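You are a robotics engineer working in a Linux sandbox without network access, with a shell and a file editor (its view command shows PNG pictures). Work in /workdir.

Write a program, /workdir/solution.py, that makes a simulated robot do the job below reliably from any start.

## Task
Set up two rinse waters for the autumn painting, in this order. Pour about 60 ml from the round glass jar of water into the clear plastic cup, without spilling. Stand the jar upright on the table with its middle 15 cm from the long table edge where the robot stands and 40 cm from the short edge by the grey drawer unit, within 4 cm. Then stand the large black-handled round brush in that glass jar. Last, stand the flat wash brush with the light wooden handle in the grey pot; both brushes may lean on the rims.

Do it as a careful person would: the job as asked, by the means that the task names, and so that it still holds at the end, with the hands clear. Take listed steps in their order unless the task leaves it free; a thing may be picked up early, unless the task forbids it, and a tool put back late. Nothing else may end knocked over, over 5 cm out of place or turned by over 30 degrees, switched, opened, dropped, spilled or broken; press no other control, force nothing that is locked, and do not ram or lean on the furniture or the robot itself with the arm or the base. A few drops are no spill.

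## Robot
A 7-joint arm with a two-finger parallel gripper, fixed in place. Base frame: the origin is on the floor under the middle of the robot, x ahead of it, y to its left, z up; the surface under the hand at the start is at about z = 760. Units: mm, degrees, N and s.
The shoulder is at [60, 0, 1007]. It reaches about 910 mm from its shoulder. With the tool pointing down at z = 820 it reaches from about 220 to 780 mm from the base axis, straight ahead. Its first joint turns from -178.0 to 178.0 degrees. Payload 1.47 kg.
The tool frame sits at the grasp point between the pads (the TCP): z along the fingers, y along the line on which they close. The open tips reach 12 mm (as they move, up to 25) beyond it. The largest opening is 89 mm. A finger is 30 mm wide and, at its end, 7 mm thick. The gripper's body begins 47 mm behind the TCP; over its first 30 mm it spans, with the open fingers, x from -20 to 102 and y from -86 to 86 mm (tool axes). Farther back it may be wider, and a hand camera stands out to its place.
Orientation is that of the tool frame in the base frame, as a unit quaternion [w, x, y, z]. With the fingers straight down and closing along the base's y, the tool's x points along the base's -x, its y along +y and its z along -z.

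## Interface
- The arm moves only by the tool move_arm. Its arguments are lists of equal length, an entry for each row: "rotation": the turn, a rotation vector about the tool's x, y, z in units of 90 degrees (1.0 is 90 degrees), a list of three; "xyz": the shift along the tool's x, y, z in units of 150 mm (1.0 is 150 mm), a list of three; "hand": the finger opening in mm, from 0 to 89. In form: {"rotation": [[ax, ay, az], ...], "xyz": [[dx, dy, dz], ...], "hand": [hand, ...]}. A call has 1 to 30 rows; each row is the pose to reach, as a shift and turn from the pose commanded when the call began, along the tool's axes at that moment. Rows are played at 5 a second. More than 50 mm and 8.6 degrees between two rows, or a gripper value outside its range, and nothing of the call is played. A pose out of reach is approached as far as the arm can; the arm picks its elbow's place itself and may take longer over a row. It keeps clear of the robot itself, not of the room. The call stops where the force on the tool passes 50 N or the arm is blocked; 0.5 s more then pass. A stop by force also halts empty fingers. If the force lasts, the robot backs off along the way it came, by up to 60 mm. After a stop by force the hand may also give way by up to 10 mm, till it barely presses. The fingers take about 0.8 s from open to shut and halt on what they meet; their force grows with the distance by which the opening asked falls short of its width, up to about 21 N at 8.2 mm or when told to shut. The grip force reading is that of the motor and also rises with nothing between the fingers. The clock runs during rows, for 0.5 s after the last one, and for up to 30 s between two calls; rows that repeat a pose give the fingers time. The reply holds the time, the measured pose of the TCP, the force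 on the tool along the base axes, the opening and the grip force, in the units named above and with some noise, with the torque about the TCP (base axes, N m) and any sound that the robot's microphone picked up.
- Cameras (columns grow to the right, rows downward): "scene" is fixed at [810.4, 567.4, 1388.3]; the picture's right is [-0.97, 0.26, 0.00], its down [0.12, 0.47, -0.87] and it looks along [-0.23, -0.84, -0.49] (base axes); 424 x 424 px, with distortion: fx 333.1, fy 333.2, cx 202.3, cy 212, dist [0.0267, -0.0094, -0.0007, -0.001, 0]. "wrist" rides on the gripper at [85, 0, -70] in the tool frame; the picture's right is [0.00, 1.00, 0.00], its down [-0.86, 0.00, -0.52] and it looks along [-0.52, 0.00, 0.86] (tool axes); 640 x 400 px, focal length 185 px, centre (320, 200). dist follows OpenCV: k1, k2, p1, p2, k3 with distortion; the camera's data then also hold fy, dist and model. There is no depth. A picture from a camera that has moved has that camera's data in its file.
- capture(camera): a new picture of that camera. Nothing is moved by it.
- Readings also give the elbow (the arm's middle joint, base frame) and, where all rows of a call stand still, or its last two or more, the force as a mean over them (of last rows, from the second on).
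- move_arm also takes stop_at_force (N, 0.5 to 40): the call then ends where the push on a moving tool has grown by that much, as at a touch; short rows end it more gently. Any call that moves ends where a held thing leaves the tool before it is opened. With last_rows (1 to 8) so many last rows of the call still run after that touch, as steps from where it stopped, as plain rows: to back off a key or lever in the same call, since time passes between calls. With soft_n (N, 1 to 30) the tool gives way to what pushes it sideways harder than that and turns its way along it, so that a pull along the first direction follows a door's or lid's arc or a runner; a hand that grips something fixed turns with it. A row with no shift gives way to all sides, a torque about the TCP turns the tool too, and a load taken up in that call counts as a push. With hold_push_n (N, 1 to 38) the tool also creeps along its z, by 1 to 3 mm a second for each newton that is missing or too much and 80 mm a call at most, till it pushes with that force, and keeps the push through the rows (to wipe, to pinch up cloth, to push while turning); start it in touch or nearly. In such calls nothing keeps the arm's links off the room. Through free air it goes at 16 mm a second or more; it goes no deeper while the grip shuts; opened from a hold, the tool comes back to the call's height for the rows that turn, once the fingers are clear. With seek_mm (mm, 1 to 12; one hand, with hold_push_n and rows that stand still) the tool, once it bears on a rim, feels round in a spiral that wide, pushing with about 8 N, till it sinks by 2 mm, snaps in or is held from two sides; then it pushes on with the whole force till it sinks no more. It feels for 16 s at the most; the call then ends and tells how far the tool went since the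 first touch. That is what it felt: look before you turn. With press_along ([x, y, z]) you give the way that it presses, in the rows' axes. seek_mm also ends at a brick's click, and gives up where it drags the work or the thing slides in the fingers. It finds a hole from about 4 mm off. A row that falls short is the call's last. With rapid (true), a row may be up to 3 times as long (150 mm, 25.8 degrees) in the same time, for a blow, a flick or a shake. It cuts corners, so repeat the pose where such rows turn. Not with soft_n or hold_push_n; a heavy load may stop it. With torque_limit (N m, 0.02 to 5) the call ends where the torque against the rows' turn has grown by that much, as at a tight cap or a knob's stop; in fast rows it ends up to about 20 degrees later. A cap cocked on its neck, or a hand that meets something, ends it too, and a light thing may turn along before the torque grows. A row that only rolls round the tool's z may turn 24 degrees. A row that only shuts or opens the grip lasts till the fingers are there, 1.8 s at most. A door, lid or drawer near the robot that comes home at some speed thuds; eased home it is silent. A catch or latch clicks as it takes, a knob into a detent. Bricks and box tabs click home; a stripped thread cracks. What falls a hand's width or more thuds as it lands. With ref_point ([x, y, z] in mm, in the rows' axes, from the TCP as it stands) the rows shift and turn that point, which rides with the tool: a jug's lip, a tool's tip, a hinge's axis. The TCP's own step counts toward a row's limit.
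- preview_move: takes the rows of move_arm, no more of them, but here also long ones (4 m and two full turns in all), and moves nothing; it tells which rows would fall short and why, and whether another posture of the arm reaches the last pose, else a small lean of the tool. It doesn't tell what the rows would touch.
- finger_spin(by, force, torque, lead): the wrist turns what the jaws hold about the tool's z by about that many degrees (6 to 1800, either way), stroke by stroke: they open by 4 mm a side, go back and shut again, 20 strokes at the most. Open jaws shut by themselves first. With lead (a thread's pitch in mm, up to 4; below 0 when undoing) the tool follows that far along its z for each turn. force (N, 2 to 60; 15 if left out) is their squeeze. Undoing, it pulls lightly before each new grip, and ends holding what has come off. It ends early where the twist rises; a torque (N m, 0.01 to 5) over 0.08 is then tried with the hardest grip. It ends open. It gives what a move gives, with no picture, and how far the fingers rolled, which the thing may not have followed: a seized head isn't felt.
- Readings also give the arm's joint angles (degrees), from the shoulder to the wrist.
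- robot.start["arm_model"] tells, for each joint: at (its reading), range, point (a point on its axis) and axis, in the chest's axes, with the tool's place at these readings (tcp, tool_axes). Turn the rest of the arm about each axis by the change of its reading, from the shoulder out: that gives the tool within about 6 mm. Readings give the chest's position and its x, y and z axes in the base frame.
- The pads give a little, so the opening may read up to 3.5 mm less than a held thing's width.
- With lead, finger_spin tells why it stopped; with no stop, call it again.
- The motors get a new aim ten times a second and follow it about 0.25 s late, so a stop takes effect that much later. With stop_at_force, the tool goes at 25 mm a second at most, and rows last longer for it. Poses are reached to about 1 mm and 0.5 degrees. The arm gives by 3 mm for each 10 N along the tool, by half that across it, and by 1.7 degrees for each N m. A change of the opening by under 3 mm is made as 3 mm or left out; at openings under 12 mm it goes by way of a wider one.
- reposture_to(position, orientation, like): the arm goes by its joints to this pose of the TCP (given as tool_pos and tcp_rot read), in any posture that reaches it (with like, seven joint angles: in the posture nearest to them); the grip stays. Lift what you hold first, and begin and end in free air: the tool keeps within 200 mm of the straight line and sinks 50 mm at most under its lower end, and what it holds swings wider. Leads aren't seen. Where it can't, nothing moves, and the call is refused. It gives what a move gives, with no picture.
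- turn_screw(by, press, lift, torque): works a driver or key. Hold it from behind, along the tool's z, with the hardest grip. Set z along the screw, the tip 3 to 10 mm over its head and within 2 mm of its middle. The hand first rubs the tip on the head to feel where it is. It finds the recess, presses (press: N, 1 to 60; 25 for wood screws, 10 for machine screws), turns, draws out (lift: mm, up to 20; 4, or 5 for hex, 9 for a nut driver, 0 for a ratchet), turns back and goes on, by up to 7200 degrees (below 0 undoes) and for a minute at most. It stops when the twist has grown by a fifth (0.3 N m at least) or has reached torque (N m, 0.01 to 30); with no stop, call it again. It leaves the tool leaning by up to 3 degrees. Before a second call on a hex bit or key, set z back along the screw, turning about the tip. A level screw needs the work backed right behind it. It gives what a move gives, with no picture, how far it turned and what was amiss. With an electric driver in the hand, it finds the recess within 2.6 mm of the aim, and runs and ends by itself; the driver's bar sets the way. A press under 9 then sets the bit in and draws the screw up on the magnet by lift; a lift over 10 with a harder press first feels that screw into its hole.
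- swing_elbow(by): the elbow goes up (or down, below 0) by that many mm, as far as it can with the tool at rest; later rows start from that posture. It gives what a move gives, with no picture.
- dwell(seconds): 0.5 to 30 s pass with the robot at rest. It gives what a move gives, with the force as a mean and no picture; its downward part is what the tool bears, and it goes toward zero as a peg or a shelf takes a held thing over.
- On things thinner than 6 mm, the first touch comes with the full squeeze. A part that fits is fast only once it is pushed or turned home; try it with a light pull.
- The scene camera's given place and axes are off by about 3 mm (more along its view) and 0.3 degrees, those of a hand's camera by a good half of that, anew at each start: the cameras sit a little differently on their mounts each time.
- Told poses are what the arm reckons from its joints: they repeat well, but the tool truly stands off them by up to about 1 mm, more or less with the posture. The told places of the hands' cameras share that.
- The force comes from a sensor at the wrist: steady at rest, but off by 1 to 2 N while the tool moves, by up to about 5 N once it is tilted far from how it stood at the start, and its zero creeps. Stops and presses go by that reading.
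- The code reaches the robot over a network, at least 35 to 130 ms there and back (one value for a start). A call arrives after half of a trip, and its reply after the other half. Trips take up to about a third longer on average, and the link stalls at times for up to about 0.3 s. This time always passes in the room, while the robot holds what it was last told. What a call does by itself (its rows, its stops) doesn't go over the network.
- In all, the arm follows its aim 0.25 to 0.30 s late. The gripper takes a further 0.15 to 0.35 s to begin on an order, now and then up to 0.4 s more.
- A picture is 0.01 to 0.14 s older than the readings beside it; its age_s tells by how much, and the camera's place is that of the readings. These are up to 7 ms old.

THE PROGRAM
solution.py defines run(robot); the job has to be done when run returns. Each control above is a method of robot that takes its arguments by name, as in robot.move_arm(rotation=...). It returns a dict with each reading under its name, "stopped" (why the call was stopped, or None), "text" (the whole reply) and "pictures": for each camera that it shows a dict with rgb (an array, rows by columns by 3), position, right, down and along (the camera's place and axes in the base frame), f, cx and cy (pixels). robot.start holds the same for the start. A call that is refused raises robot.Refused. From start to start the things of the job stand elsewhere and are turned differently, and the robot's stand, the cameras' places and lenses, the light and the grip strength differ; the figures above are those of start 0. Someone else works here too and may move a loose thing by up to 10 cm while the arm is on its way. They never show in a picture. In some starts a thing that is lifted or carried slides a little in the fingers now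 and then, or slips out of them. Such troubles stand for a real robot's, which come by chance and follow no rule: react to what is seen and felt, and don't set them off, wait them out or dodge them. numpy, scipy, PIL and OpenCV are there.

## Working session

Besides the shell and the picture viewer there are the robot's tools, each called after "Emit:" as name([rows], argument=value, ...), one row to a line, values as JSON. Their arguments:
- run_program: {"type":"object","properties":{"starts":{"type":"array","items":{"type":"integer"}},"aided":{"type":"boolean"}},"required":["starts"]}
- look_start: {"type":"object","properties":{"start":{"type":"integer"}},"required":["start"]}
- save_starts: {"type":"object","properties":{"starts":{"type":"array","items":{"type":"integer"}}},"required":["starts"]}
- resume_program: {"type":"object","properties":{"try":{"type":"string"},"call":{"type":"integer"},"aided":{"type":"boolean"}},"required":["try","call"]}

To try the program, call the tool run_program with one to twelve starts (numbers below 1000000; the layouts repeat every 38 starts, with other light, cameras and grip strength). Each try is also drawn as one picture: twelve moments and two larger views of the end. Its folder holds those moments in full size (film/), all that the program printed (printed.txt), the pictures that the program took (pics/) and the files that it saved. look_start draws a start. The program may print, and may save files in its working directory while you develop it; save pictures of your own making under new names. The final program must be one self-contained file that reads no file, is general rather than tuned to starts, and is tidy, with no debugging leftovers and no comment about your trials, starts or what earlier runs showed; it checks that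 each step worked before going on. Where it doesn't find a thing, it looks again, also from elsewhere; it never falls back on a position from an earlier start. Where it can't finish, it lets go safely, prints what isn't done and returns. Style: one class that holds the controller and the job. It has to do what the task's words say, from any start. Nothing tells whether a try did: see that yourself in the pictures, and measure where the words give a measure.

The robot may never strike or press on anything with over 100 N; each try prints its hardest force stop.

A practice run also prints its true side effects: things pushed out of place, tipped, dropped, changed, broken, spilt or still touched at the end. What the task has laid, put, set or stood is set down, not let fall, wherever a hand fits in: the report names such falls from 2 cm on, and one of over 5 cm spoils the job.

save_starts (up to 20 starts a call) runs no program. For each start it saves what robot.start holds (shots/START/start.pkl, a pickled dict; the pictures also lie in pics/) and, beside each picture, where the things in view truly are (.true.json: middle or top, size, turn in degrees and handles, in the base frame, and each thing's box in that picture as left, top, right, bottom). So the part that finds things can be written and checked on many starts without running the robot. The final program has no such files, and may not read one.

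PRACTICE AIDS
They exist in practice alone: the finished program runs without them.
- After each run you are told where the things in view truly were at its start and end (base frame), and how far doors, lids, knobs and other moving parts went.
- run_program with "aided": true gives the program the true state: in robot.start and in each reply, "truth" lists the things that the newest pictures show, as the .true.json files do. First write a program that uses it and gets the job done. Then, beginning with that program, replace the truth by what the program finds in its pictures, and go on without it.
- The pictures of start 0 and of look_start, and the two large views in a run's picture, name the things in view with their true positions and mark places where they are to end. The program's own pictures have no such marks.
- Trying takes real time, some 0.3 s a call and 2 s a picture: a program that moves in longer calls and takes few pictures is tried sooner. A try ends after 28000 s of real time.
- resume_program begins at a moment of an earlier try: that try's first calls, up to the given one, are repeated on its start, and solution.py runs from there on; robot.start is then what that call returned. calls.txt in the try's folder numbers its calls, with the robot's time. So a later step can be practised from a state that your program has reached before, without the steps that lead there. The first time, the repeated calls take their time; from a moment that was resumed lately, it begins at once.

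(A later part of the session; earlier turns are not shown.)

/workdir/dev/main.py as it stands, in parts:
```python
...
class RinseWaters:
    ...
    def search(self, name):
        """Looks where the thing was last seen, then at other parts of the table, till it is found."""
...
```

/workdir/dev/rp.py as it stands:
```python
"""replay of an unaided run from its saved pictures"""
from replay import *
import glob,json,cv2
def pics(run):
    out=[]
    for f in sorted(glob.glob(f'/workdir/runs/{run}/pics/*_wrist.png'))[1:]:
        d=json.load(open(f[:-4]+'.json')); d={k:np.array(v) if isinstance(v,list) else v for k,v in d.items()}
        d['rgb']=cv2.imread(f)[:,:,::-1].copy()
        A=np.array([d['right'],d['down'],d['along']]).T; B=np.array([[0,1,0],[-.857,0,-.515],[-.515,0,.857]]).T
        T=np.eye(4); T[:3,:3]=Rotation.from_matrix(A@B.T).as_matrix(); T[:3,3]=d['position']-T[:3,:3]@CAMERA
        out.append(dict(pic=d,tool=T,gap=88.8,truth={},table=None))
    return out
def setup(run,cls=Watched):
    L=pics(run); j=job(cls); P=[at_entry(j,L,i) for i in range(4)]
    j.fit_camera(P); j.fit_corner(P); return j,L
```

```bash
cd /workdir && sed -n 480,930p solution.py
```

```text
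    def slack(self, joints):
        """Least distance of a joint from the ends of its range."""
        return np.minimum(joints - self.joint_range[:, 0], self.joint_range[:, 1] - joints).min(1)

    def clearance(self, joints, opening, load=(), skip=()):
        """Least distance of the arm, the hand and its load from the room and the robot's foot."""
        tool, axes, points = self.links(joints)
        shoulder, elbow, wrist = points[:, 1], points[:, 3], points[:, 4]
        fingers = [ball for side in (-1, 1) for ball in (
            (0, side * (0.34 * opening + 42), -38 - 0.33 * opening, 15),
            (0, side * (opening / 2 + 7), -20 - opening / 8, 11),
            (8, side * (opening / 2 + 6), 1 - opening / 8, 7), (-8, side * (opening / 2 + 6), 1 - opening / 8, 7))]
        balls = np.array([*HAND, *fingers, *load])
        arm = [(0.35 * shoulder + 0.65 * elbow, 72), (elbow + 35 * axes[:, 3], 60), (elbow - 25 * axes[:, 3], 60),
               (wrist - 290 * axes[:, 4] + 15 * axes[:, 3], 58), (wrist - 235 * axes[:, 4], 48),
               (wrist - 190 * axes[:, 4], 46), (wrist - 150 * axes[:, 4], 44),
               (wrist - 100 * axes[:, 4] - 40 * axes[:, 5], 38), (wrist - 50 * axes[:, 4] - 58 * axes[:, 5], 36),
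               (wrist - 52 * axes[:, 5], 42), (wrist + 5 * axes[:, 5], 44),
               ((wrist + tool[:, :3, 3] - 205 * tool[:, :3, 2]) / 2, 42)]
        centres = np.concatenate([np.stack([centre for centre, _ in arm], 1),
                                  balls[:, :3] @ tool[:, :3, :3].transpose(0, 2, 1) + tool[:, None, :3, 3]], 1)
        radii = np.r_[[radius for _, radius in arm], balls[:, 3]]
        x, y, z = np.moveaxis(centres, -1, 0)
        free = np.full(x.shape, 1e3)
        posts = [(*xy, *BULK[name]) for name, xy in self.place.items() if name not in skip]
        posts += [(*(xy + point[:2]), 14, point[2] + 10) for name, xy in self.place.items()
                  for point in self.stems.get(name, ())]
        if self.corner is not None:
            posts += [(*self.on_table(u, v), radius, top) for u, v, radius, top in DISHES]
            u, v, _ = np.moveaxis((centres - self.corner[:3, 3]) @ self.corner[:3, :3], -1, 0)
            for u0, u1, v0, v1, z0, z1 in ROOM:
                free = np.minimum(free, np.sqrt((u - np.clip(u, u0, u1)) ** 2 + (v - np.clip(v, v0, v1)) ** 2
                                                + (z - np.clip(z, z0, z1)) ** 2))
        for i, (px, py, radius, top) in enumerate([*COLUMNS, *posts]):
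            away = np.hypot(np.maximum(np.hypot(x - px, y - py) - radius, 0), np.maximum(z - top, 0))
            first = 3 if i == 0 else 0
            free[:, first:] = np.minimum(free, away)[:, first:]
        for part, aside, radius in UPPER_ARM:
            ball = shoulder + part * (elbow - shoulder) + aside * axes[:, 1]
            free[:, 8:] = np.minimum(free[:, 8:], np.linalg.norm(centres[:, 8:] - ball[:, None], axis=2) - radius)
        return (free - radii).min(1)

    def judge(self, routes, joints, opening, load=(), skip=()):
        """Follows each route from its joint angles: the costs (over UNFIT: unfit) and the last angles."""
        routes = np.array(routes)
        joints = np.broadcast_to(joints, (len(routes), 7))
        routes = np.concatenate([self.links(joints)[0][:, None], routes], 1)
        room, slack = np.full((2, len(routes)), 1e3)
        least_room = np.minimum(self.clearance(joints, opening, load, skip) - 2, 0)
        least_slack = np.minimum(self.slack(joints) - 2, 3)
        fault, travel, swerve = np.zeros((3, len(routes)))
        for leg in range(routes.shape[1] - 1):
            a, b = routes[:, leg], routes[:, leg + 1]
            size = np.linalg.norm((b - a)[:, :3] * [250, 250, 250, 1], axis=(1, 2)).max()
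            count = int(np.clip(size / 55, 2, 14))
            for targets in np.moveaxis(between(a, b, np.arange(1, count + 1) / count), 1, 0):
                before = joints
                joints, missing = self.solve(joints, targets, 4)
                jump = np.abs(joints - before).max(1)
                travel += jump
                swerve += np.maximum(np.abs(joints - before)[:, ::2].max(1) - 14, 0)
                fault = np.maximum(fault, np.maximum(missing - 1.0, (jump - 40) / 5))
                slack = np.minimum(slack, self.slack(joints))
                room = np.minimum(room, self.clearance(joints, opening, load, skip))
        elbow = self.links(joints)[2][:, 3, 2] - self.joint_point[1, 2]
        cost = (300 / (np.maximum(room, 0) + 4) + 30 * np.exp(-np.maximum(slack, 0) / 10) + travel / 60 + swerve
                + (300 - elbow) / 80 + np.sum((joints[:, ::2] / 110) ** 2, 1) + fault - np.minimum(room, 0)
                + UNFIT * ((fault > 0) | (room < least_room) | (slack < least_slack)))
        return cost, joints

    def postures(self, targets, count):
        """Various postures that reach the targets: the targets' indices and the joint angles."""
        index = np.repeat(np.arange(len(targets)), count)
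        wrist = targets[index, :3, 3] - 250 * targets[index, :3, 2] - self.joint_point[1]
        joints = self.random.uniform([-45, -10, -60, 60, -160, -50, -150], [45, 50, 60, 120, 160, 100, 150],
                                     (len(index), 7))
        joints[:, 0] += heading(wrist.T)
        joints, _ = self.solve(joints, targets[index], 25, 40.0)
        joints, missing = self.solve(joints, targets[index], 10)
        joints = wrapped(joints)
        good = (missing < 1) & (self.slack(joints) > 4)
        return index[good], joints[good]

    def prepare(self, routes, extra, opening, sequel=lambda *_: 0.0, skip=(), load=()):
        """Picks a route and a posture that also suit the sequel, and goes to the route's first pose.

        The load has to stay clear up to the route's second pose; from there on it is being put down."""
        routes, count = np.array(routes), len(routes)
        entry, first = self.judge(routes[:, :1], self.joints, self.gap, load)
        index, others = self.postures(routes[:, 0], 8)
        if len(index):
            swing = [self.clearance(self.joints + part * (others - self.joints), self.gap, load)
                     for part in np.linspace(0, 1, 13)]
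            entry = np.r_[entry, 6 + np.abs(others - self.joints).max(1) / 40
                          + 40 * np.exp(-np.maximum(np.min(swing, 0) - 20, -90) / 25)]
        index, first = np.r_[np.arange(count), index], np.r_[first, others]
        cost, last = self.judge(routes[index], first, opening, skip=skip)
        cost += (extra + self.random.uniform(0, 8 * self.tries, count))[index] + entry
        if load:
            cost += self.judge(routes[index, :2], first, opening, load)[0]
        for _ in range(4):
            found = []
            for k in np.argsort(cost)[:12]:
                if cost[k] > UNFIT or (len(found) >= 3 and min(found)[0] < cost[k] + 30):
                    break
                found.append((cost[k] + sequel(index[k], last[k]), k))
                cost[k] = np.inf
            for k in [k for total, k in sorted(found) if total < UNFIT]:
                try:
                    if k < count:
                        self.move(routes[k, 0])
                    else:
                        self.take_posture(routes[index[k], 0], first[k])
                    return index[k]
                except self.robot.Refused:
                    cost[count:] += 3
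        raise RuntimeError("no clear way was found")

    # ---------------------------------------------------------------- looking

    def on_table(self, u, v):
        return placed(self.corner, at(np.stack([u, v], -1), 0))[..., :2]

    def covers(self):
        """Convex bodies round the palm, the fingers and what they hold, in the base frame."""
        half, tip = self.gap / 2, 25 - 11 * (self.gap / OPEN) ** 2
        bodies = [grid((-30, 26), (-45, 45), (-47, -75))]
        for side in (-1, 1):
            bodies.append([(x, side * (half + y), tip - z) for x in (-16, 16)
                           for y, z in ((-1, -1), (8, -1), (16, 20), (-1, 50), (16, 50))])
            bodies.append([(x, side * y, z) for x in (-12, 12) for y, z in (
                (half, tip - 40), (half + 22, tip - 42), (half / 1.5 + 58, -55), (40, -75))])
        if self.load == "jar":
            bodies.append(placed(self.held, ring([37, 43], [0, -55])[:, 0].reshape(-1, 3)))
        elif self.load:
            bodies.append(placed(self.held, ring([8, 8], [0, 235])[:, 0].reshape(-1, 3)))
        return [placed(self.tool, body) for body in bodies]

    def look(self):
        """A picture of the hand camera, with the colour of the bare table as its white."""
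        picture = self.robot.capture(camera="wrist")["pictures"]["wrist"]
        picture = develop({**picture, "tool": self.tool, "position": placed(self.tool, self.camera)}, self.covers())
        if self.corner is not None:
            spots = self.on_table(*grid(np.arange(10, 930, 12), np.arange(10, 1200, 12)).T)
            pixels = project(picture, at(spots, TABLE))
            tones = sample(picture["colour"], pixels)[sample(picture["clear"], pixels) > 0.99]
            tones = tones if len(tones) > 50 else picture["colour"].reshape(-1, 3)
            rank = np.argsort(tones.min(1))
            picture["white"] = np.median(tones[rank[len(rank) * 6 // 10:len(rank) * 9 // 10]], 0)
        return picture

    def view(self, xy, distance, steep=80.0, yaw=0.0):
        """Brings the hand camera to look at a spot on the table, from near the given direction."""
        options = [(yaw + turn, steep - flatter, distance + farther, abs(turn) / 6 + flatter / 2 + farther / 6)
                   for turn in (0, -25, 25, -60, 60, -100, 100) for flatter in (0, 15) for farther in (0, 70)]
        routes = []
        for turn, slope, away, _ in options:
            target = pointing((0, 0, 0), turn, slope - 13)
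            eye = at(xy, TABLE + 40) - away * pointing((0, 0, 0), turn, slope)[:3, 2]
            routes.append([shifted(target, eye - target[:3, :3] @ CAMERA)])
        self.rise()
        if self.hand != OPEN:
            self.grip(OPEN)
        self.prepare(routes, np.array(options)[:, 3], OPEN)
        return self.look()

    def fit_camera(self, pictures):
        """Measures where the camera truly sits on the hand, from the open fingers in its pictures."""
        curve = np.concatenate([polyline(FINGER), polyline(FINGER * (1, -1, 1))], 1)

        def score(errors):
            return np.mean([outline(unmasked(picture), placed(picture["tool"], curve - errors[:, None, None]))
                            for picture in pictures], 0)

        error, fit = best_fit(score, grid(*[np.arange(-8, 8.1, 1)] * 3), (0.7, 0.7, 0.7))
        if fit > 0.3:
            self.camera = self.camera + error
            for picture in pictures:
                picture["position"] = placed(picture["tool"], self.camera)

    def fit_corner(self, pictures):
        """Finds the long table edge and the short one that meets it; tells whether both were seen."""
        def edge(lines, start, way, side):
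            ways = level(lines[:, 2] + way)[:, None, None]
            curve = at(lines[:, :2], TABLE)[:, None, None] + (start + [[0], [1]])[..., None] * ways
            total = shown = 0.0
            for picture in pictures:
                total += (side * contrast(picture, curve, 2, 1.2) + brink(picture, curve, side)) / 2
                shown += sample(picture["clear"], project(picture, curve[:, 0])).mean(1)
            return total / np.maximum(shown, 0.4)

        (x, _, yaw), long_fit = best_fit(lambda lines: edge(lines * (1, 0, 1), np.arange(-700, 600, 20), 90, 1),
                                         grid(np.arange(60.0, 450, 4), [0], np.arange(-15, 15.1, 0.5)), (2, 1, 0.3))

        def corners(along):
            return np.c_[(x, 0) + along * level(yaw + 90)[:2], np.full(len(along), yaw)]

        along, short_fit = best_fit(lambda along: edge(corners(along), np.arange(15, 760, 12), 0, -1),
                                    grid(np.arange(-1100, 0, 2)), (1,))
        found = long_fit > 0.4 and short_fit > 0.38
        if found:
            self.corner = pose(at(corners(along[None])[0, :2], 0), yaw)
        return found

    def spots(self, picture, around, reach, least):
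        """Bare table places round a spot, under two pixels apart in the picture, and their spacing."""
        step = max(1.7 * np.linalg.norm(at(around, TABLE + 60) - picture["position"]) / picture["f"], least)
        spots = around + grid(*[np.arange(-reach, reach + step, step)] * 2)
        u, v = ((spots - self.corner[:2, 3]) @ self.corner[:2, :2]).T
        bare = (u > 0) & (u < 900) & (v > 0)
        for u0, u1, v0, v1, _, _ in ROOM[1:]:
            bare &= np.minimum(np.minimum(u - u0, u1 - u), np.minimum(v - v0, v1 - v)) < 15
        return spots[bare], step

    def find_vessel(self, picture, name, around, reach):
        """Where the vessel stands within reach of a spot, or None."""
        spots, step = self.spots(picture, around, reach, 1.0)
        if len(spots):
            spots = spots[np.argsort(vessel_tint(picture, name, spots), kind="stable")[:9000]]
            spot, fit = best_fit(lambda spots: vessel_score(picture, name, spots), spots, (step / 2, step / 2))
            if fit > 0.3:
                return spot
        return None

    def find_brush(self, picture, name, around, reach, yaws=range(0, 360, 4), least=0.62):
        """Tip and butt of the brush lying within reach of a spot, or None."""
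        handle, _, length = BRUSHES[name]["parts"]
        like = brush_colour(picture, name)
        spots, step = self.spots(picture, around, reach, 2.8)
        if not len(spots):
            return None
        thick = sample(like, project(picture, at(spots, TABLE + 5)))
        rim = sample(like, project(picture, at(spots, TABLE + 5)[:, None] + ring(13, 0, 12)[0])).mean(1)
        spots = spots[np.argsort(rim - 2 * thick)[:500]]
        shaft = np.linspace(4, handle - 3, 25)

        def lying(places):
            ways = level(places[:, 2])
            return at(places[:, :2], TABLE + 5) - 0.7 * handle * ways, ways

        def rough(places):
            return brush_score(picture, like, name, *lying(places))

        def fine(places):
            butts, ways = lying(places)
            curve = butts[:, None, None] + (shaft + [[0], [1]])[..., None] * ways[:, None, None]
            width = np.interp(shaft / handle, *HANDLE)
            return rough(places) + contrast(picture, curve, 2, 1, width) - contrast(picture, curve, 2, 1, -width)

        index, yaw = grid(np.arange(len(spots)), np.arange(len(yaws))).T
        place, _ = best_fit(rough, np.c_[spots[index], np.array(yaws)[yaw]], (step, step, 1.3))
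        along, across, turn = grid(np.arange(-8, 9, 2), np.arange(-3, 3.1, 1), np.arange(-2, 2.1, 0.5)).T
        nearby = along[:, None] * level(place[2]) + across[:, None] * level(place[2] + 90) + turn[:, None] * UP
        place, _ = best_fit(fine, place + nearby, (1, 1, 0.4))
        if rough(place[None])[0] < least:
            return None
        (butt,), (way,) = lying(place[None])
        self.lying[name] = (butt + length / 2 * way)[:2]
        return np.array([butt + length * way, butt])[:, :2]

    def search(self, name):
        """Looks where the thing was last seen, then at other parts of the table, till it is found."""
        known = self.place.get(name, self.lying.get(name))
        spots = ([] if known is None else [known] * 2) + [self.on_table(*spot) for spot in SEARCH[name]]
        for number, spot in enumerate(spots):
            far = np.linalg.norm(spot) > 680
            picture = self.view(spot, 420 if far else 330 if name in BRUSHES else 380, 62 if far or number % 2 else 80,
                                (0, 50, -50)[(number // 2 + self.tries // 2) % 3])
            found = (self.find_brush if name in BRUSHES else self.find_vessel)(picture, name, spot, 330)
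            if found is not None:
                if name not in BRUSHES:
                    self.place[name] = found
                return found
        raise RuntimeError(f"the {name} was not found")

    def confirm(self, picture, name):
        """Refits a vessel's place from close by; gives its shift, which may only be slight."""
        before = self.place[name]
        for reach in (14, 130):
            seen = self.find_vessel(picture, name, before, reach)
            if seen is not None:
                self.place[name] = seen
                if np.linalg.norm(seen - before) < 15:
                    return at(seen - before, 0)
                break
        raise RuntimeError(f"the {name} is not where it was")

    def survey(self):
        """Finds the table corner, the pot and the cup."""
        pictures = [self.look()]
        for place, yaw in (((400, -150), -15), ((420, -380), 0), ((430, 60), -30), ((330, -300), -60)):
            self.prepare([[pointing(at(place, 1150), yaw + turn, 65)] for turn in (0, -10, 10)], 0, OPEN)
            pictures.append(self.look())
            if self.fit_corner(pictures):
                break
        else:
            raise RuntimeError("the table corner was not found")
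        areas = {name: self.on_table(*SEARCH[name][0]) for name in ("pot", "cup")}
        views = {name: self.view(xy, 380) for name, xy in areas.items()}
        pictures += views.values()
        self.fit_camera(pictures)
        self.fit_corner(pictures)
        for name, xy in areas.items():
            seen = self.find_vessel(views[name], name, xy, 260)
            self.place[name] = self.search(name) if seen is None else seen

    # ---------------------------------------------------------------- the jar

    def jar_grasps(self, xy):
        """Ways to take the jar from the side: their costs, their routes, and how far to draw it in.

        A route ends with two grips. The first, high on the taper, centres the jar and draws it in
        if it stands far off. The second, by the belly, holds it near its centre of mass."""
        offset = at(xy, 0) - self.joint_point[1]
        turns = (0, -9, 9, -18, 18, 26, 34, 42) if np.linalg.norm(offset[:2]) > 600 else range(-120, 121, 20)
        costs, routes, pulls = [], [], []
        for pitch, height, nearest in ((28, 58, 4.5), (20, 58, 1.0), (12, 58, -1.0), (20, 64, 0.0), (12, 64, -2.0)):
            for turn in turns:
                yaw = heading(offset) + turn
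                for short in np.arange(nearest, 17, 2.0):
                    grasp = pointing(at(xy, TABLE + height) - short * level(yaw), yaw, pitch)
                    wrist = grasp[:3, 3] - 247 * grasp[:3, 2] - self.joint_point[1]
                    along = wrist @ grasp[:3, 2]
                    if np.hypot(along, np.sqrt(wrist @ wrist - along ** 2) - 76) < 647:
                        break
                else:
                    continue
                high = shifted(grasp, (80 - height) * UP)
                hover = shifted(backed(high, 120), 15 * UP)
                for aside in (0, 60):
                    side = -aside * self.corner[:3, 1]
                    costs.append((short - nearest) + abs(pitch - 20) / 4 + 2 * (height - 58)
                                 + min(abs(turn), 45) / 8 + aside / 30)
                    routes.append([shifted(backed(hover, 80), 110 * UP + 2 * side), shifted(hover, side),
                                   shifted(backed(high, 58), 4 * UP), high, grasp])
                    pulls.append((nearest - short) * level(yaw))
        if not routes:
            raise RuntimeError("the jar is out of reach")
        return np.array(costs), routes, pulls

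    @staticmethod
    def upright(tool, xy):
        """The pose in the tool frame of the rim of a jar that stands there."""
        return np.linalg.inv(tool) @ pose(at(xy, TABLE + JAR_H), heading(tool[:3, 2]))

    def see_rim(self, picture, held):
        """The jar's pose in the tool frame, shifted to where the picture shows its rim; or None.

        The near half of the rim shows as a black band."""
        jar, picture = self.tool @ held, unmasked(picture)
        rim = placed(jar, ring(33.7, -1.4, 72))
        curve, aside = np.concatenate([rim, rim[:, 24:49]], 1), np.repeat([1.95, -2.4], [72, 25])
        pale = 1 + np.tanh((picture["colour"][..., 1] - picture["white"][1] + 0.9) / 0.2)
        ray = picture["position"] - jar[:3, 3]
        ray /= np.linalg.norm(ray)
        axes = np.array([ray, np.cross(ray, jar[:3, 1]), jar[:3, 1]])

        def score(shifts):
            curves = curve + (shifts @ axes)[:, None, None]
            band = project(picture, curves[:, 0, np.r_[19:30, 43:54]])
            return outline(picture, curves, aside) - 0.15 * sample(pale, band).mean(1)

        shifts = grid(np.arange(-16, 11, 1.0), np.arange(-18, 18.1, 0.5), (-1.5, 0, 1.5))
        shift, fit = best_fit(score, shifts, (0.5, 0.3, 0.4))
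        return np.linalg.inv(self.tool) @ shifted(jar, shift @ axes) if fit > 0.33 else None

    def see_water(self, picture, held, tilts, heights):
        """The tilt of the near-upright jar and the height of its water that suit the water line, or None."""
        jar, picture = self.tool @ held, unmasked(picture)
        frame = pose(jar[:3, 3], heading(jar[:3, 1]) - 90)
        options = grid(tilts, heights)
        tilt, height = np.radians(options[:, 0]), options[:, 1]
        middles = (height - JAR_H)[:, None] * np.c_[np.sin(tilt), 0 * tilt, np.cos(tilt)]
        far_sides = ring(jar_bore(height), 0, 72)[:, :, np.r_[0:18, 55:72]] + middles[:, None, None]
        fits = contrast(picture, placed(frame, far_sides), 0)
        return options[np.argmax(fits)] if fits.max() > 0.2 else None

    def take_jar(self):
        """Finds the jar, grips it and lifts it a little."""
        xy = self.search("jar")
        costs, routes, pulls = self.jar_grasps(xy)

        def lifted(k, joints):
            held = self.upright(routes[k][-1], xy + pulls[k][:2])
            last = self.judge([[shifted(routes[k][-1], 35 * UP)]], joints, 80, skip=["jar"])[1][0]
            if self.dosed():
                return self.plan_carry(last, held, self.park_tails(held, [self.on_table(*PARK)]))[0]
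            return self.plan_pour(last, held)[0]

        best = self.prepare(routes, costs, OPEN, lifted, ["jar"])
        route, pull = np.array(routes[best]), pulls[best]
        for k, step in enumerate((42, 25, 16), 1):
            self.move(route[k], step=step)
            route = shifted(route, self.confirm(self.look(), "jar"))
        self.move(route[3], step=10)
        self.grip(SHUT)
        centred = 70 < self.gap < 86
        if centred and np.linalg.norm(pull) > 1:
            self.move(shifted(self.tool, pull), step=5)
            self.place["jar"] = self.place["jar"] + pull[:2]
        self.grip(OPEN)
        if not centred:
            raise RuntimeError("the jar is not between the fingers")
        self.move(route[4], step=10)
        self.grip(SHUT)
        picture, expected = self.look(), self.upright(self.tool, self.place["jar"])
        held = self.see_rim(picture, expected)
        sound = held is not None and apart(held, expected)[0] < 8 and 77 < self.gap < 87.5
        water = self.see_water(picture, held, [0], np.arange(12, 75, 0.2)) if sound else None
        if water is None:
            self.grip(OPEN)
            raise RuntimeError("no water is seen in the jar" if sound else "the jar is not held well")
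        self.load, self.held, self.gripped, self.first_gap = "jar", held, held, self.gap
        self.in_jar = volume(jar_bore, 4, water[1])
        del self.place["jar"]
        self.move(shifted(self.tool, 35 * UP), step=16, smooth=True)

    def jar_slid(self, picture, slack):
        """Whether the rim has moved in the fingers; along the line of sight it is seen less sharply."""
        seen = self.see_rim(picture, self.held)
        if seen is None:
            return True
        shift, ray = (seen - self.held)[:3, 3], self.camera - self.held[:3, 3]
        return np.linalg.norm(shift - 0.75 * ray * (shift @ ray) / (ray @ ray)) > slack

    def sunk(self):
        """How far the jar has sunk in the fingers, which close on its tapered wall as it does."""
        return 3.1 * max(self.first_gap - self.gap, 0)

    def see_jar(self):
        """The pose in the tool frame of the held, near-upright jar, from its rim and its water; or None."""
        if not self.jar_slid(self.look(), 1.0):
            return self.held
        self.play([self.tool] * 12)    # the water has to be calm to show the jar's tilt
        picture, held = self.look(), self.held
        for _ in range(3):
            held = self.see_rim(picture, held)
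            water = None if held is None else self.see_water(
                picture, held, np.arange(-20, 20, 0.2), [height_in_jar(self.in_jar)])
            if water is None:
                return None
            jar = self.tool @ held
            held = np.linalg.inv(self.tool) @ pose(jar[:3, 3], heading(jar[:3, 1]) - 90, water[0])
        return held

    def track_jar(self):
        """Follows a slide of the jar in the fingers; tells whether the hold is still sound.

        Where the picture and the fingers' opening disagree, the opening is believed."""
        seen, sunk = self.see_jar(), self.sunk()
        shift, turn = (np.inf, 0) if seen is None else apart(seen, self.gripped)
```

```bash
cd /workdir && sed -n 930,1375p solution.py
```

```text
        shift, turn = (np.inf, 0) if seen is None else apart(seen, self.gripped)
        agreed = sunk / 2 - 3 < shift < sunk + 6 and turn < 11 and sunk < 20
        self.held = seen if agreed else self.gripped @ pose(-sunk * UP)
        return agreed and shift < 14

    def jar_balls(self, held):
        return [(*placed(held, (0, 0, -depth)), radius) for depth, radius in ((18, 42), (52, 45))]

    def plan_carry(self, joints, held, tails, sequel=None, detours=4):
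        """The cost of the best tail, its index, and a way to its first pose that keeps the jar upright."""
        tails, load = np.array(tails), self.jar_balls(held)
        tool = self.links(joints[None])[0][0]
        up = max(CARRY - (tool @ held)[2, 3], 0) * UP
        inward = -level(heading(tool[:3, 3] - self.joint_point[1]))
        lifts = [shifted(tool, up + back * inward - aside * self.corner[:3, 1])
                 for aside, back in ((0, 0), (110, 50), (0, -60))]
        leads, best = [[lift] for lift in lifts], (np.inf, None, None)
        for patience in (35, 50, 70, 100, 200)[:detours + 1]:
            lead_cost, there = self.judge(leads, joints, 84, load, ["jar"])
            lead, tail = np.divmod(np.arange(len(leads) * len(tails)), len(tails))
            cost, there = self.judge(tails[tail, :1], there[lead], 84, load, ["jar", "cup"])
            tail_cost, there = self.judge(tails[tail, 1:], there, OPEN, skip=["jar"])
            cost += lead_cost[lead] + tail_cost
            tried = set()
            for k in np.argsort(cost):
                if cost[k] > min(2 * best[0], UNFIT) or (len(tried) >= 3 and best[0] < 50):
                    break
                if tail[k] not in tried:
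                    tried.add(tail[k])
                    total = (cost[k] + min(sequel(there[k]), UNFIT / 2)) / 2 if sequel else cost[k]
                    if total < best[0]:
                        best = total, tail[k], [*leads[lead[k]], tails[tail[k], 0]]
            if best[0] < patience:
                break
            spots = self.random.uniform([100, 250, -130], [520, 750, 130], (9, 3))
            leads = [[lifts[k % 3], pose(at(self.on_table(u, v), CARRY + 30), heading(self.on_table(u, v)) + turn)
                      @ np.linalg.inv(held)] for k, (u, v, turn) in enumerate(spots)]
        return best

    def plan_pour(self, joints, held):
        """The plan for the way to the cup, with a pouring side from which the jar's place can be reached."""
        parking = self.park_tails(held, [self.on_table(*PARK)])
        return self.plan_carry(joints, held, self.pour_tails(held),
                               lambda joints: self.plan_carry(joints, held, parking, detours=0)[0])

    def carry(self, plan):
        """Carries the jar as planned; gives the index of the plan's tail."""
        _, index, way = plan
        if way is None:
            raise RuntimeError("no clear way was found for the jar")
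        for leg, station in enumerate(way):
            if leg and self.judge([way[leg:]], self.joints, 84, self.jar_balls(self.held), ["jar", "cup"])[0] > UNFIT:
                raise RuntimeError("the arm took another posture than planned")
            self.move(station, step=34, turn=6, smooth=True)
        return index

    def park_tail(self, held, xy, yaw):
        down = pose(at(xy, TABLE + JAR_H), yaw) @ np.linalg.inv(held)
        away = shifted(backed(down, 70), 25 * UP)
        return [shifted(down, (CARRY - TABLE - JAR_H) * UP), down, away, shifted(away, 110 * UP)]

    def park_tails(self, held, spots):
        return [self.park_tail(held, xy, yaw) for xy in spots for yaw in SIDES]

    def room_at(self, spots):
        """Free room between a jar at each of the spots and the other vessels."""
        return np.min([np.linalg.norm(spots - self.place[name], axis=1) - BULK[name][0] - 44
                       for name in ("cup", "pot")], 0)

    def set_jar_down(self, spots):
        """Stands the jar on one of the spots, lets go and draws the hand back."""
        index = self.carry(self.plan_carry(self.joints, self.held, self.park_tails(self.held, spots)))
        xy, yaw = spots[index // len(SIDES)], SIDES[index % len(SIDES)]
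        self.track_jar()
        down = self.park_tail(self.held, xy, yaw)[1]
        self.move(shifted(down, 28 * UP), step=34, turn=6, smooth=True)
        touched = self.feel(shifted(down, -(12 + self.sunk()) * UP), 2.0)
        if not touched or (self.tool @ self.gripped)[2, 3] > TABLE + JAR_H + self.sunk() + 9 + self.tries:
            raise RuntimeError("the jar did not come to stand on the table")
        self.place["jar"] = xy
        self.release(OPEN)
        away = shifted(backed(self.tool, 70), 25 * UP)
        self.move(away, step=20)
        self.move(shifted(away, 110 * UP))

    def set_jar_aside(self):
        """Stands the jar on a free part of the table, away from its final place."""
        spots = self.on_table(*grid((110, 150, 190), np.arange(475, 840, 30)).T)
        merit = np.minimum(self.room_at(spots), 110) - np.linalg.norm(spots - self.on_table(*PARK), axis=1) / 20
        self.set_jar_down(spots[np.argsort(self.random.uniform(0, 15 + 10 * self.tries, len(spots)) - merit)[:5]])

    def park_jar(self):
        """Stands the jar at its place, as far from a crowding vessel as the tolerance lets it."""
        goal = self.on_table(*PARK)
        if "jar" in self.place and np.linalg.norm(self.place["jar"] - goal) < 30:
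            return
        if self.load != "jar" or self.tries > 1:
            self.let_go()
            self.take_jar()
        offsets = np.r_[[[0, 0]], 20 * level(np.arange(0, 360, 30))[:, :2]]
        self.set_jar_down([goal + offsets[np.argmax(np.minimum(self.room_at(goal + offsets), 22))]])
        self.confirm(self.look(), "jar")

    # ---------------------------------------------------------------- pouring

    def pouring(self, held, yaw, tilt, back=0.0):
        """The tool's pose with the jar tilted and its lip over the cup."""
        jar, ahead = pose(yaw=yaw, tilt=tilt), LIP_AHEAD - back
        lip = at(self.place["cup"], TABLE + CUP_H + lip_height(tilt, ahead)) + ahead * level(yaw)
        return shifted(jar, lip - JAR_R * jar[:3, 0]) @ np.linalg.inv(held)

    def pour_tails(self, held):
        return [[shifted(self.pouring(held, yaw, tilt, back), up * UP) for tilt, back, up in (
            (0, 8, 25), (50, 8, 50), (50, 0, 0), (86, 0, 0), (50, 8, 25), (0, 8, 25))] for yaw in SIDES]

    def tilting(self, yaw, start, end, rate):
        count = int(np.ceil(abs(end - start) * 5 / rate))
        return [self.pouring(self.held, yaw, tilt) for tilt in np.linspace(start, end, count + 1)[1:]]

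    def water_in_cup(self, picture):
        """How much water the cup holds, seen from above, or None where no water line shows."""
        def score(waters):
            rings = ring(cup_bore(waters[:, 0]), waters[:, 0], 72)
            return contrast(picture, rings + at(waters[:, 1:] + self.place["cup"], TABLE)[:, None, None], 0)

        offsets = np.arange(-3, 3.1, 1)
        water, fit = best_fit(score, grid(np.arange(4, 70, 2), offsets, offsets), (1, 0.5, 0.5))
        return max(volume(cup_bore, 7.4, water[0]), 0.0) if fit > 0.17 else None

    def dosed(self):
        return self.in_cup > DOSE - 6

    def next_tilt(self):
        """The tilt for the next brief pour: from the jar's shape at first, then from what the last one gave.

        Where the hold has changed in between, the more cautious of the two counts."""
        need = max((DOSE if self.in_cup > 20 else FIRST_DOSE) - self.in_cup, LEAST_POUR)
        by_shape = tilt_that_keeps(self.in_jar - need) + POUR_LAG
        if self.last_pour is None:
            return by_shape
        tilt, before, held = self.last_pour
        tilt += (need - RUN_ON * (self.in_cup - before)) / TOP_UP_RATE
        if held is not self.held:
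            return min(tilt, by_shape - POUR_LAG)
        if tilt > min(by_shape + 12, 100):
            raise RuntimeError("no water arrives in the cup")
        return tilt

    def pour(self, yaw, slack):
        """Pours most of the dose and tops it up as the water line in the cup demands.

        Begins and ends with the jar upright; ends early where the jar slides in the fingers."""
        rest = min(50.0, tilt_that_keeps(self.in_jar) - 12)
        swing = np.linspace(0, rest, 13)
        self.move(*[shifted(self.pouring(self.held, yaw, tilt, 8), (25 + tilt / 2) * UP) for tilt in swing], turn=4.5)
        picture = self.look()
        self.confirm(picture, "cup")
        for _ in range(0 if self.jar_slid(picture, slack) else 5):
            self.move(self.pouring(self.held, yaw, rest, 8), step=12, turn=3)
            picture = self.look()
            self.confirm(picture, "cup")
            seen = self.water_in_cup(picture) or 0.0
            self.in_jar, self.in_cup = self.in_jar + self.in_cup - seen, seen
            if self.dosed() or self.jar_slid(picture, slack):
                break
            end = self.next_tilt()
            self.last_pour = end, seen, self.held
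            self.move(self.pouring(self.held, yaw, rest), step=6)
            self.follow(self.tilting(yaw, rest, end, 10) + [self.pouring(self.held, yaw, end)] * 6
                        + self.tilting(yaw, end, rest, 35))
        self.move(*[shifted(self.pouring(self.held, yaw, tilt, 8), 25 * UP) for tilt in swing[::-1]], step=12, turn=4.5)

    def fill_cup(self):
        """Brings the jar to the cup and pours; after a far slide or repeated setbacks it is first gripped anew."""
        if self.load == "jar" and (self.tries > 1 or not self.track_jar()):
            self.set_jar_aside()
        if self.load != "jar":
            self.take_jar()
        yaw = SIDES[self.carry(self.plan_pour(self.joints, self.held))]
        for slack in (1.3, 1.5, 1.8, 2.5, 3.5):
            if not self.track_jar():
                raise RuntimeError("the jar slid too far in the fingers")
            self.pour(yaw, slack)
            if self.dosed():
                return
        raise RuntimeError("the cup does not fill")

    def right_jar(self):
        """Takes the held jar up to the carrying height and turns it upright."""
        jar = self.tool @ self.held
        up = max(CARRY - jar[2, 3], 0) * UP
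        straight = pose(jar[:3, 3] + up, heading(jar[:3, 1]) - 90) @ np.linalg.inv(self.held)
        self.move(shifted(self.tool, up / 2), straight, step=20, turn=4)

    # ---------------------------------------------------------------- the brushes

    def brush_grasps(self, name, tip, butt):
        """Ways to pick up a lying brush: costs, routes, and the brush's pose in the tool frame.

        A brush's frame sits at the end that goes down into the vessel, with z along the brush."""
        costs, routes, holds = [], [], []
        ends = (tip, butt) if BRUSHES[name]["bristles down"] else (butt, tip)
        for penalty, (low, high) in ((0, ends), (60, ends[::-1])):
            brush = pose(at(low, TABLE + 6), heading(high - low), 90)
            for lean, cant in grid(np.add((0, 6, 14, 25), BRUSHES[name]["lean"]), (0, -7, 7, -14, 14, -22, 22)):
                sin, cos = np.sin(np.radians(lean)), np.cos(np.radians(lean))
                hold = pose((0, 0, BRUSHES[name]["grip"]), cant, 90 + lean)
                hold = backed(hold, (25 * cos + 15 * sin - 5.5) / cos + abs(cant) / 5)
                grasp = brush @ hold
                inward = -level(heading(grasp[:3, 3] - self.joint_point[1]))
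                far = np.clip(np.linalg.norm(grasp[:2, 3]) - 600, 0, 140)
                costs.append(penalty + 1.3 * lean + abs(cant) + cant ** 2 / 6 * (1 + self.tries))
                routes.append([shifted(grasp, 270 * UP + far * inward),
                               shifted(backed(grasp, 60), 65 * UP + far / 5 * inward), backed(grasp, 30), grasp])
                holds.append(np.linalg.inv(hold))
        return np.array(costs), routes, holds

    def ways_to_stand(self, holds, vessel):
        """For each hold of a brush, the number of headings at which it can be stood in the vessel."""
        holds, number = np.unique(holds, axis=0, return_inverse=True)
        routes = np.array([self.stand_route(hold, vessel, yaw) for hold in holds for yaw in LEANS])
        index, joints = self.postures(routes[:, 0], 4)
        if len(index):
            index = index[self.judge(routes[index], joints, 30)[0] < UNFIT]
        return np.bincount(np.unique(index) // len(LEANS), minlength=len(holds))[number]

    def straddle(self, route):
        """Feels for the table with a finger on each side of a brush; gives the route as it was taken.

        Where a finger lands on something next to the brush, it tries a little to either side."""
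        for aside in (0, -2.5, 2.5, -4.5, 4.5):
            taken = shifted(route, aside * route[-1][:3, 1])
            self.move(backed(taken[-1], 16), step=15)
            self.feel(backed(taken[-1], -9), 3.0)
            if self.tool[2, 3] < taken[-1, 2, 3] + 5:
                return taken
        raise RuntimeError("the fingers did not get down beside the brush")

    def take_brush(self, name):
        """Finds the brush, grips it and lifts it."""
        ends, narrow = self.search(name), BRUSHES[name]["opening"]
        costs, routes, holds = self.brush_grasps(name, *ends)
        costs += np.interp(self.ways_to_stand(holds, BRUSHES[name]["vessel"]), (0, 1, 3), (UNFIT, 100, 0))
        self.rise()
        self.grip(narrow)
        best = self.prepare(routes, costs, narrow)
        for k in (1, 2):
            self.move(routes[best][k])
            yaws = heading(ends[0] - ends[1]) + np.arange(-20, 21, 2)
            seen = self.find_brush(self.look(), name, ends.mean(0), 150, yaws, 0.45)
            if seen is None or np.linalg.norm(seen - ends, axis=1).max() > 15:
                raise RuntimeError(f"the {name} is not where it was")
            ends = seen
            routes = self.brush_grasps(name, *ends)[1]
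        *approach, grasp = self.straddle(routes[best])
        self.grip(14)
        self.feel(backed(grasp, -9), 3.0)
        self.grip(SHUT)
        if not 4 < self.gap < 14:
            raise RuntimeError(f"the {name} is not in the fingers")
        brush = grasp @ holds[best]
        self.load, self.held = name, np.linalg.inv(self.tool) @ brush
        self.butt_down = np.linalg.norm(brush[:2, 3] - ends[1]) < 20
        lifts = [shifted(approach[::-1], along * brush[:3, 2]) for along in (0, 30, -30)]
        lift = lifts[np.argmin(self.judge(lifts, self.joints, self.gap, self.brush_balls())[0] + (0, 3, 3))]
        self.way_back = [*lift[::-1], grasp]
        self.move(*lift, step=30)

    def brush_balls(self):
        return [(*placed(self.held, (0, 0, along)), 7) for along in (0, 45, 90, BRUSHES[self.load]["parts"][2])]

    def brush_turned(self, picture, slack):
        """Whether the held brush has turned or slid between the pads; if so, its new pose is taken up."""
        grip, parts, picture = BRUSHES[self.load]["grip"], BRUSHES[self.load]["parts"], unmasked(picture)
        pinch = placed(self.held, (0, 0, grip))

        def along(from_butt):
            return (from_butt if self.butt_down else parts[2] - from_butt) - grip

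        shaft = np.linspace(4, parts[0] - 3, 40)
        shaft = shaft[along(shaft) < -20] + [[0], [1]]
        width = np.interp(shaft / parts[0], *HANDLE)
        sides = np.concatenate([np.stack([0 * shaft, side * width, along(shaft)], -1) for side in (-1, 1)], 1)
        joins = np.concatenate([polyline([(-radius, y, along(end)) for y in (-2.4, 2.4)], 3)
                                for end, radius in zip((0, *parts), (1, 4.7, 4, 2))], 1)

        def score(holds):
            turns = Rotation.from_euler("y", -90 - holds[:, :1], degrees=True).as_matrix().transpose(0, 2, 1)
            side, join = (placed(self.tool, curve @ turns[:, None] + holds[:, None, None, 1:])
                          for curve in (sides, joins))
            shown = sample(picture["clear"], project(picture, side[:, 0])).mean(1)
            return (outline(picture, side) / np.maximum(shown, 0.5) + 0.4 * outline(picture, join)
                    - ((holds[:, 3] - pinch[2]) / 25) ** 2 - np.linalg.norm(holds[:, 1:] - pinch, axis=1) / 150)

        holds = grid(np.arange(-12, 70, 1.2), pinch[0] + np.arange(-10, 21), (-0.7, 0, 0.7), pinch[2] + np.r_[-2, 1])
        (slant, x, _, z), fit = best_fit(score, holds, (0.6, 0.5, 0.3, 1))
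        seen = pose((x, 0, z), 0, -90 - slant) @ pose((0, 0, -grip))
        turned = fit > 0.5 and apart(seen, self.held)[0] > slack
        if turned:
            self.held = seen
        return turned

    def stand_route(self, held, vessel, yaw):
        """The way to put a brush so held into the vessel so that it leans toward that heading.

        It starts with the brush far aslant, so that the camera sees the vessel beside it."""
        floor, foot, lean = SEATS[vessel]
        middle = at(self.place[vessel], TABLE + floor)

        def brush(out, up, tilt):
            return pose(middle - out * level(yaw) + up * UP, yaw, tilt) @ np.linalg.inv(held)

        seated = brush(foot, 0, lean)
        over = brush(-4, BULK[vessel][1] + 22 - middle[2], lean - 10)
        outlook = shifted(brush(165, BULK[vessel][1] + 75 - middle[2], 62), 75 * level(yaw + 90))
        return [outlook, over, brush(foot / 2, 40, lean - 8),
                shifted(seated, 9 * pose(yaw=yaw, tilt=lean)[:3, 2]), seated, shifted(backed(seated, 45), 15 * UP)]

    def within_rim(self, picture, vessel, yaw):
        """Whether the vessel's rim is seen on both sides of the brush that is held into it."""
        rim = ring(JAR_R + 0.6, JAR_H - 1.4, 72) if vessel == "jar" else ring(POT_R + 1, POT_H - 1, 72)
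        shifts = at(grid(*[np.arange(-7, 7.1, 0.35)] * 2), 0)[:, None, None]
        sides = [placed(pose(at(self.place[vessel], TABLE), yaw), rim[:, side] + shifts)
                 for side in (slice(11, 21), slice(52, 62))]
        return min(outline(picture, side).max() for side in sides) > 0.37

    def brush_stands(self, name):
        """Whether the brush is seen leaning in its vessel, either end down; if so, later moves avoid it."""
        vessel, length = BRUSHES[name]["vessel"], BRUSHES[name]["parts"][2]
        floor, foot, lean = SEATS[vessel]

        def leaning(leans):
            sides = level(leans[:, 0])
            ways = sides * np.sin(np.radians(leans[:, 1:2])) + UP * np.cos(np.radians(leans[:, 1:2]))
            return (TABLE + floor - 4) * UP - (foot + 5) * sides + leans[:, 2:] * level(leans[:, 0] + 90), ways

        def score(leans):
            feet, ways = leaning(leans)
            feet += at(self.place[vessel], 0)
            return np.maximum(brush_score(picture, like, name, feet, ways),
                              brush_score(picture, like, name, feet + length * ways, -ways))

        for yaw in (0, 60, -60):
            picture = self.view(self.place[vessel], 400, 85, yaw)
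            self.confirm(picture, vessel)
            like = brush_colour(picture, name)
            leans = grid(np.arange(0, 360, 2), lean + np.arange(-6, 13, 3), np.arange(-18, 19, 3))
            (side, _, aside), fit = best_fit(score, leans, (1, 1, 1))
            if fit > 0.5:
                start, way = leaning(np.array([(side, lean + 2, aside)]))    # from above, the lean shows poorly
                self.stems[vessel] = start + np.linspace(0.55, 1, 5)[:, None] * length * way
                return True
        self.stems.pop(vessel, None)
        return False

    def stand_brush(self, name):
        """Lowers the brush into its vessel till it rests on the floor by the rim, and lets go."""
        vessel = BRUSHES[name]["vessel"]
        if self.load == name and not self.ways_to_stand([self.held], vessel)[0]:
            self.lay_brush_back()
        if self.load != name:
            by_vessel = name in self.lying and np.linalg.norm(self.lying[name] - self.place[vessel]) < 100
            if by_vessel and self.brush_stands(name):
                return
            self.take_brush(name)
        for _ in range(3):
            routes = [self.stand_route(self.held, vessel, yaw) for yaw in LEANS]
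            yaw = LEANS[self.prepare(routes, 0, 30, load=self.brush_balls())]
            picture = self.look()
            self.confirm(picture, vessel)
            if not self.brush_turned(picture, 11):
                break
        route = self.stand_route(self.held, vessel, yaw)
        self.move(route[1], step=25, turn=6)
        if self.brush_turned(self.look(), 16 + 2 * self.tries):
            raise RuntimeError(f"the {name} turned in the fingers")
        self.move(*route[2:4], step=20, turn=4)
        picture = self.look()
        if self.tries < 4 and (self.brush_turned(picture, 30) or not self.within_rim(picture, vessel, yaw)):
            raise RuntimeError(f"the {name} is not seen inside the {vessel}")
        self.feel(between(route[3], route[4], [1.8])[0], 1.2)
        self.release(32)
        self.lying[name] = self.place[vessel]
        self.move(route[5], step=15)
        if not self.brush_stands(name):
            raise RuntimeError(f"the {name} is not seen standing in the {vessel}")

    def lay_brush_back(self):
        self.prepare([self.way_back[:3]], 0, self.gap, load=self.brush_balls())
        self.move(*self.way_back[1:3], step=25)
        self.feel(backed(self.way_back[3], -9), 3.0)
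        self.release(BRUSHES[self.load]["opening"])
        self.move(*self.way_back[2::-1], step=30)

    # ---------------------------------------------------------------- the job

    def recover(self):
        """Gets the hand, and what it holds, back into free air."""
        if self.load == "jar":
            self.right_jar()
        elif self.load:
            self.rise()
        else:
            if self.hand == SHUT:
                self.grip(OPEN if self.gap > 40 else NARROW)
            self.rise(60)

    def attempt(self, *steps, tries=8):
        """Runs the steps, starting over after a setback; tells whether they worked."""
        for number in range(tries):
            self.tries = number
            try:
                if number:
                    self.recover()
                for step in steps:
                    step()
                return True
            except (RuntimeError, self.robot.Refused) as setback:
                print("Setback:", setback)
        return False

    def let_go(self):
        if self.load == "jar":
            self.set_jar_aside()
        elif self.load:
            self.lay_brush_back()

    def run(self):
        round_brush_in_jar = self.park_jar, lambda: self.stand_brush("round brush")
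        steps = [("find the table, the cup and the pot", self.survey),
                 ("pour about 60 ml into the cup", self.fill_cup),
                 ("stand the jar at its place", self.park_jar),
                 ("stand the round brush in the jar", *round_brush_in_jar),
                 ("stand the flat brush in the pot", lambda: self.stand_brush("flat brush")),
                 ("see that the jar and the round brush still stand", *round_brush_in_jar)]
        while steps and self.attempt(*steps[0][1:]):
            steps.pop(0)
        if steps:
            self.attempt(self.recover, self.let_go, self.recover, tries=3)
            print("Not done:", "; ".join(step[0] for step in steps))
        else:
            print(f"Done, with about {self.in_cup:.0f} ml in the cup.")


def run(robot):
    RinseWaters(robot).run()
```

```bash
cd /workdir && ls runs/048_start593576/pics | grep wrist.png | tail -32 | tr '\n' ' '; cat dev/t35.py
```

```text
029_wrist.png 036_wrist.png 038_wrist.png 041_wrist.png 043_wrist.png 048_wrist.png 053_wrist.png 058_wrist.png 060_wrist.png 068_wrist.png 071_wrist.png 077_wrist.png 080_wrist.png 089_wrist.png 091_wrist.png 094_wrist.png 096_wrist.png 104_wrist.png 106_wrist.png 112_wrist.png 115_wrist.png 128_wrist.png 133_wrist.png 135_wrist.png 149_wrist.png 153_wrist.png 156_wrist.png 165_wrist.png 167_wrist.png 169_wrist.png 177_wrist.png 179_wrist.png from rp import *
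import sys
run=sys.argv[1]
j,L=setup(run,RinseWaters)
print('corner',j.corner[:2,3].round(1),heading(j.corner[:3,0]).round(2),'goal',j.on_table(*PARK).round(1))
for i,e in enumerate(L):
    T=e['tool']; print(i,np.round(T[:3,3]),'pitch',np.round(np.degrees(np.arcsin(T[2,2])),1),'yaw',round(heading(T[:3,2])))
ims=[]
for i in map(int,sys.argv[2:]):
    p=at_entry(j,L,i); im=p['rgb'][:,:,::-1].copy()
    for u,v in [(0,v) for v in range(0,1000,40)]+[(u,0) for u in range(0,900,40)]+[PARK]:
        px=project(p,at(j.on_table(u,v),TABLE)); cv2.circle(im,tuple(np.clip(px,-99,999).round().astype(int)),1,(0,0,255),-1)
    cv2.putText(im,str(i),(5,15),0,.5,(0,0,255),1); ims.append(im)
while len(ims)%2: ims.append(0*ims[0])
cv2.imwrite('/workdir/m.png',np.vstack([np.hstack(ims[k:k+2]) for k in range(0,len(ims),2)]))
```

```bash
cd /workdir && python - <<'E'
import cv2,numpy as np
ims=[]
for n in (104,112,115,128,135,149):
    im=cv2.imread(f'runs/048_start593576/pics/{n:03d}_wrist.png'); cv2.putText(im,str(n),(5,15),0,.5,(0,0,255),1); ims.append(im)
cv2.imwrite('m.png',np.vstack([np.hstack(ims[k:k+2]) for k in range(0,6,2)]))
E
```

```text
(no output)
```

View /workdir/m.png

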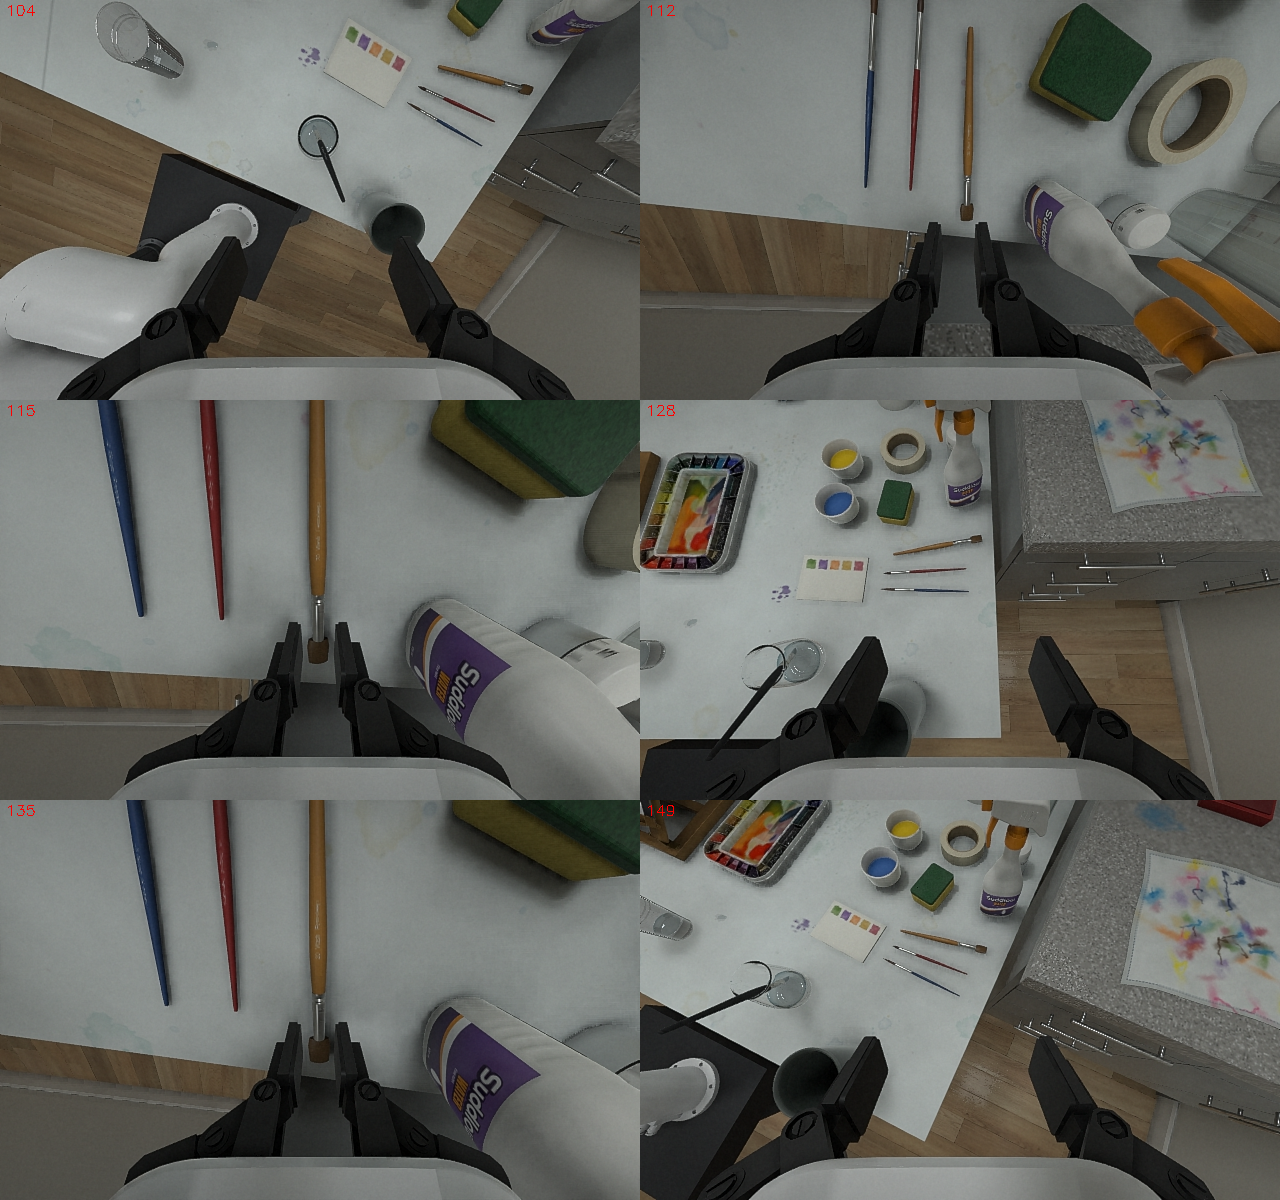

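```bash
cd /workdir && python - <<'E'
import glob,re
used={int(re.search(r'start(\d+)',p).group(1)) for p in glob.glob('runs/*start*')}|{int(p.split('/')[-1]) for p in glob.glob('shots/*') if p.split('/')[-1].isdigit()}
S=[292626, 841641, 878776, 892497, 906178, 919898, 933617, 947338, 38*7331+13, 38*19457+1]
last={int(re.search(r'start(\d+)',p).group(1))%38 for r in ('045','046','048') for p in glob.glob(f'runs/{r}_start*')}
print([(s,s%38,s in used) for s in S]); print(sorted(set(range(38))-last))
for L in (600433%38,622136%38): print(L,38*12211+L,38*12211+L in used)
E
```

```text
[(292626, 26, False), (841641, 17, False), (878776, 26, False), (892497, 29, False), (906178, 30, False), (919898, 32, False), (933617, 33, False), (947338, 36, False), (278591, 13, False), (739367, 1, False)]
[17, 26]
33 464051 False
0 464018 False
```

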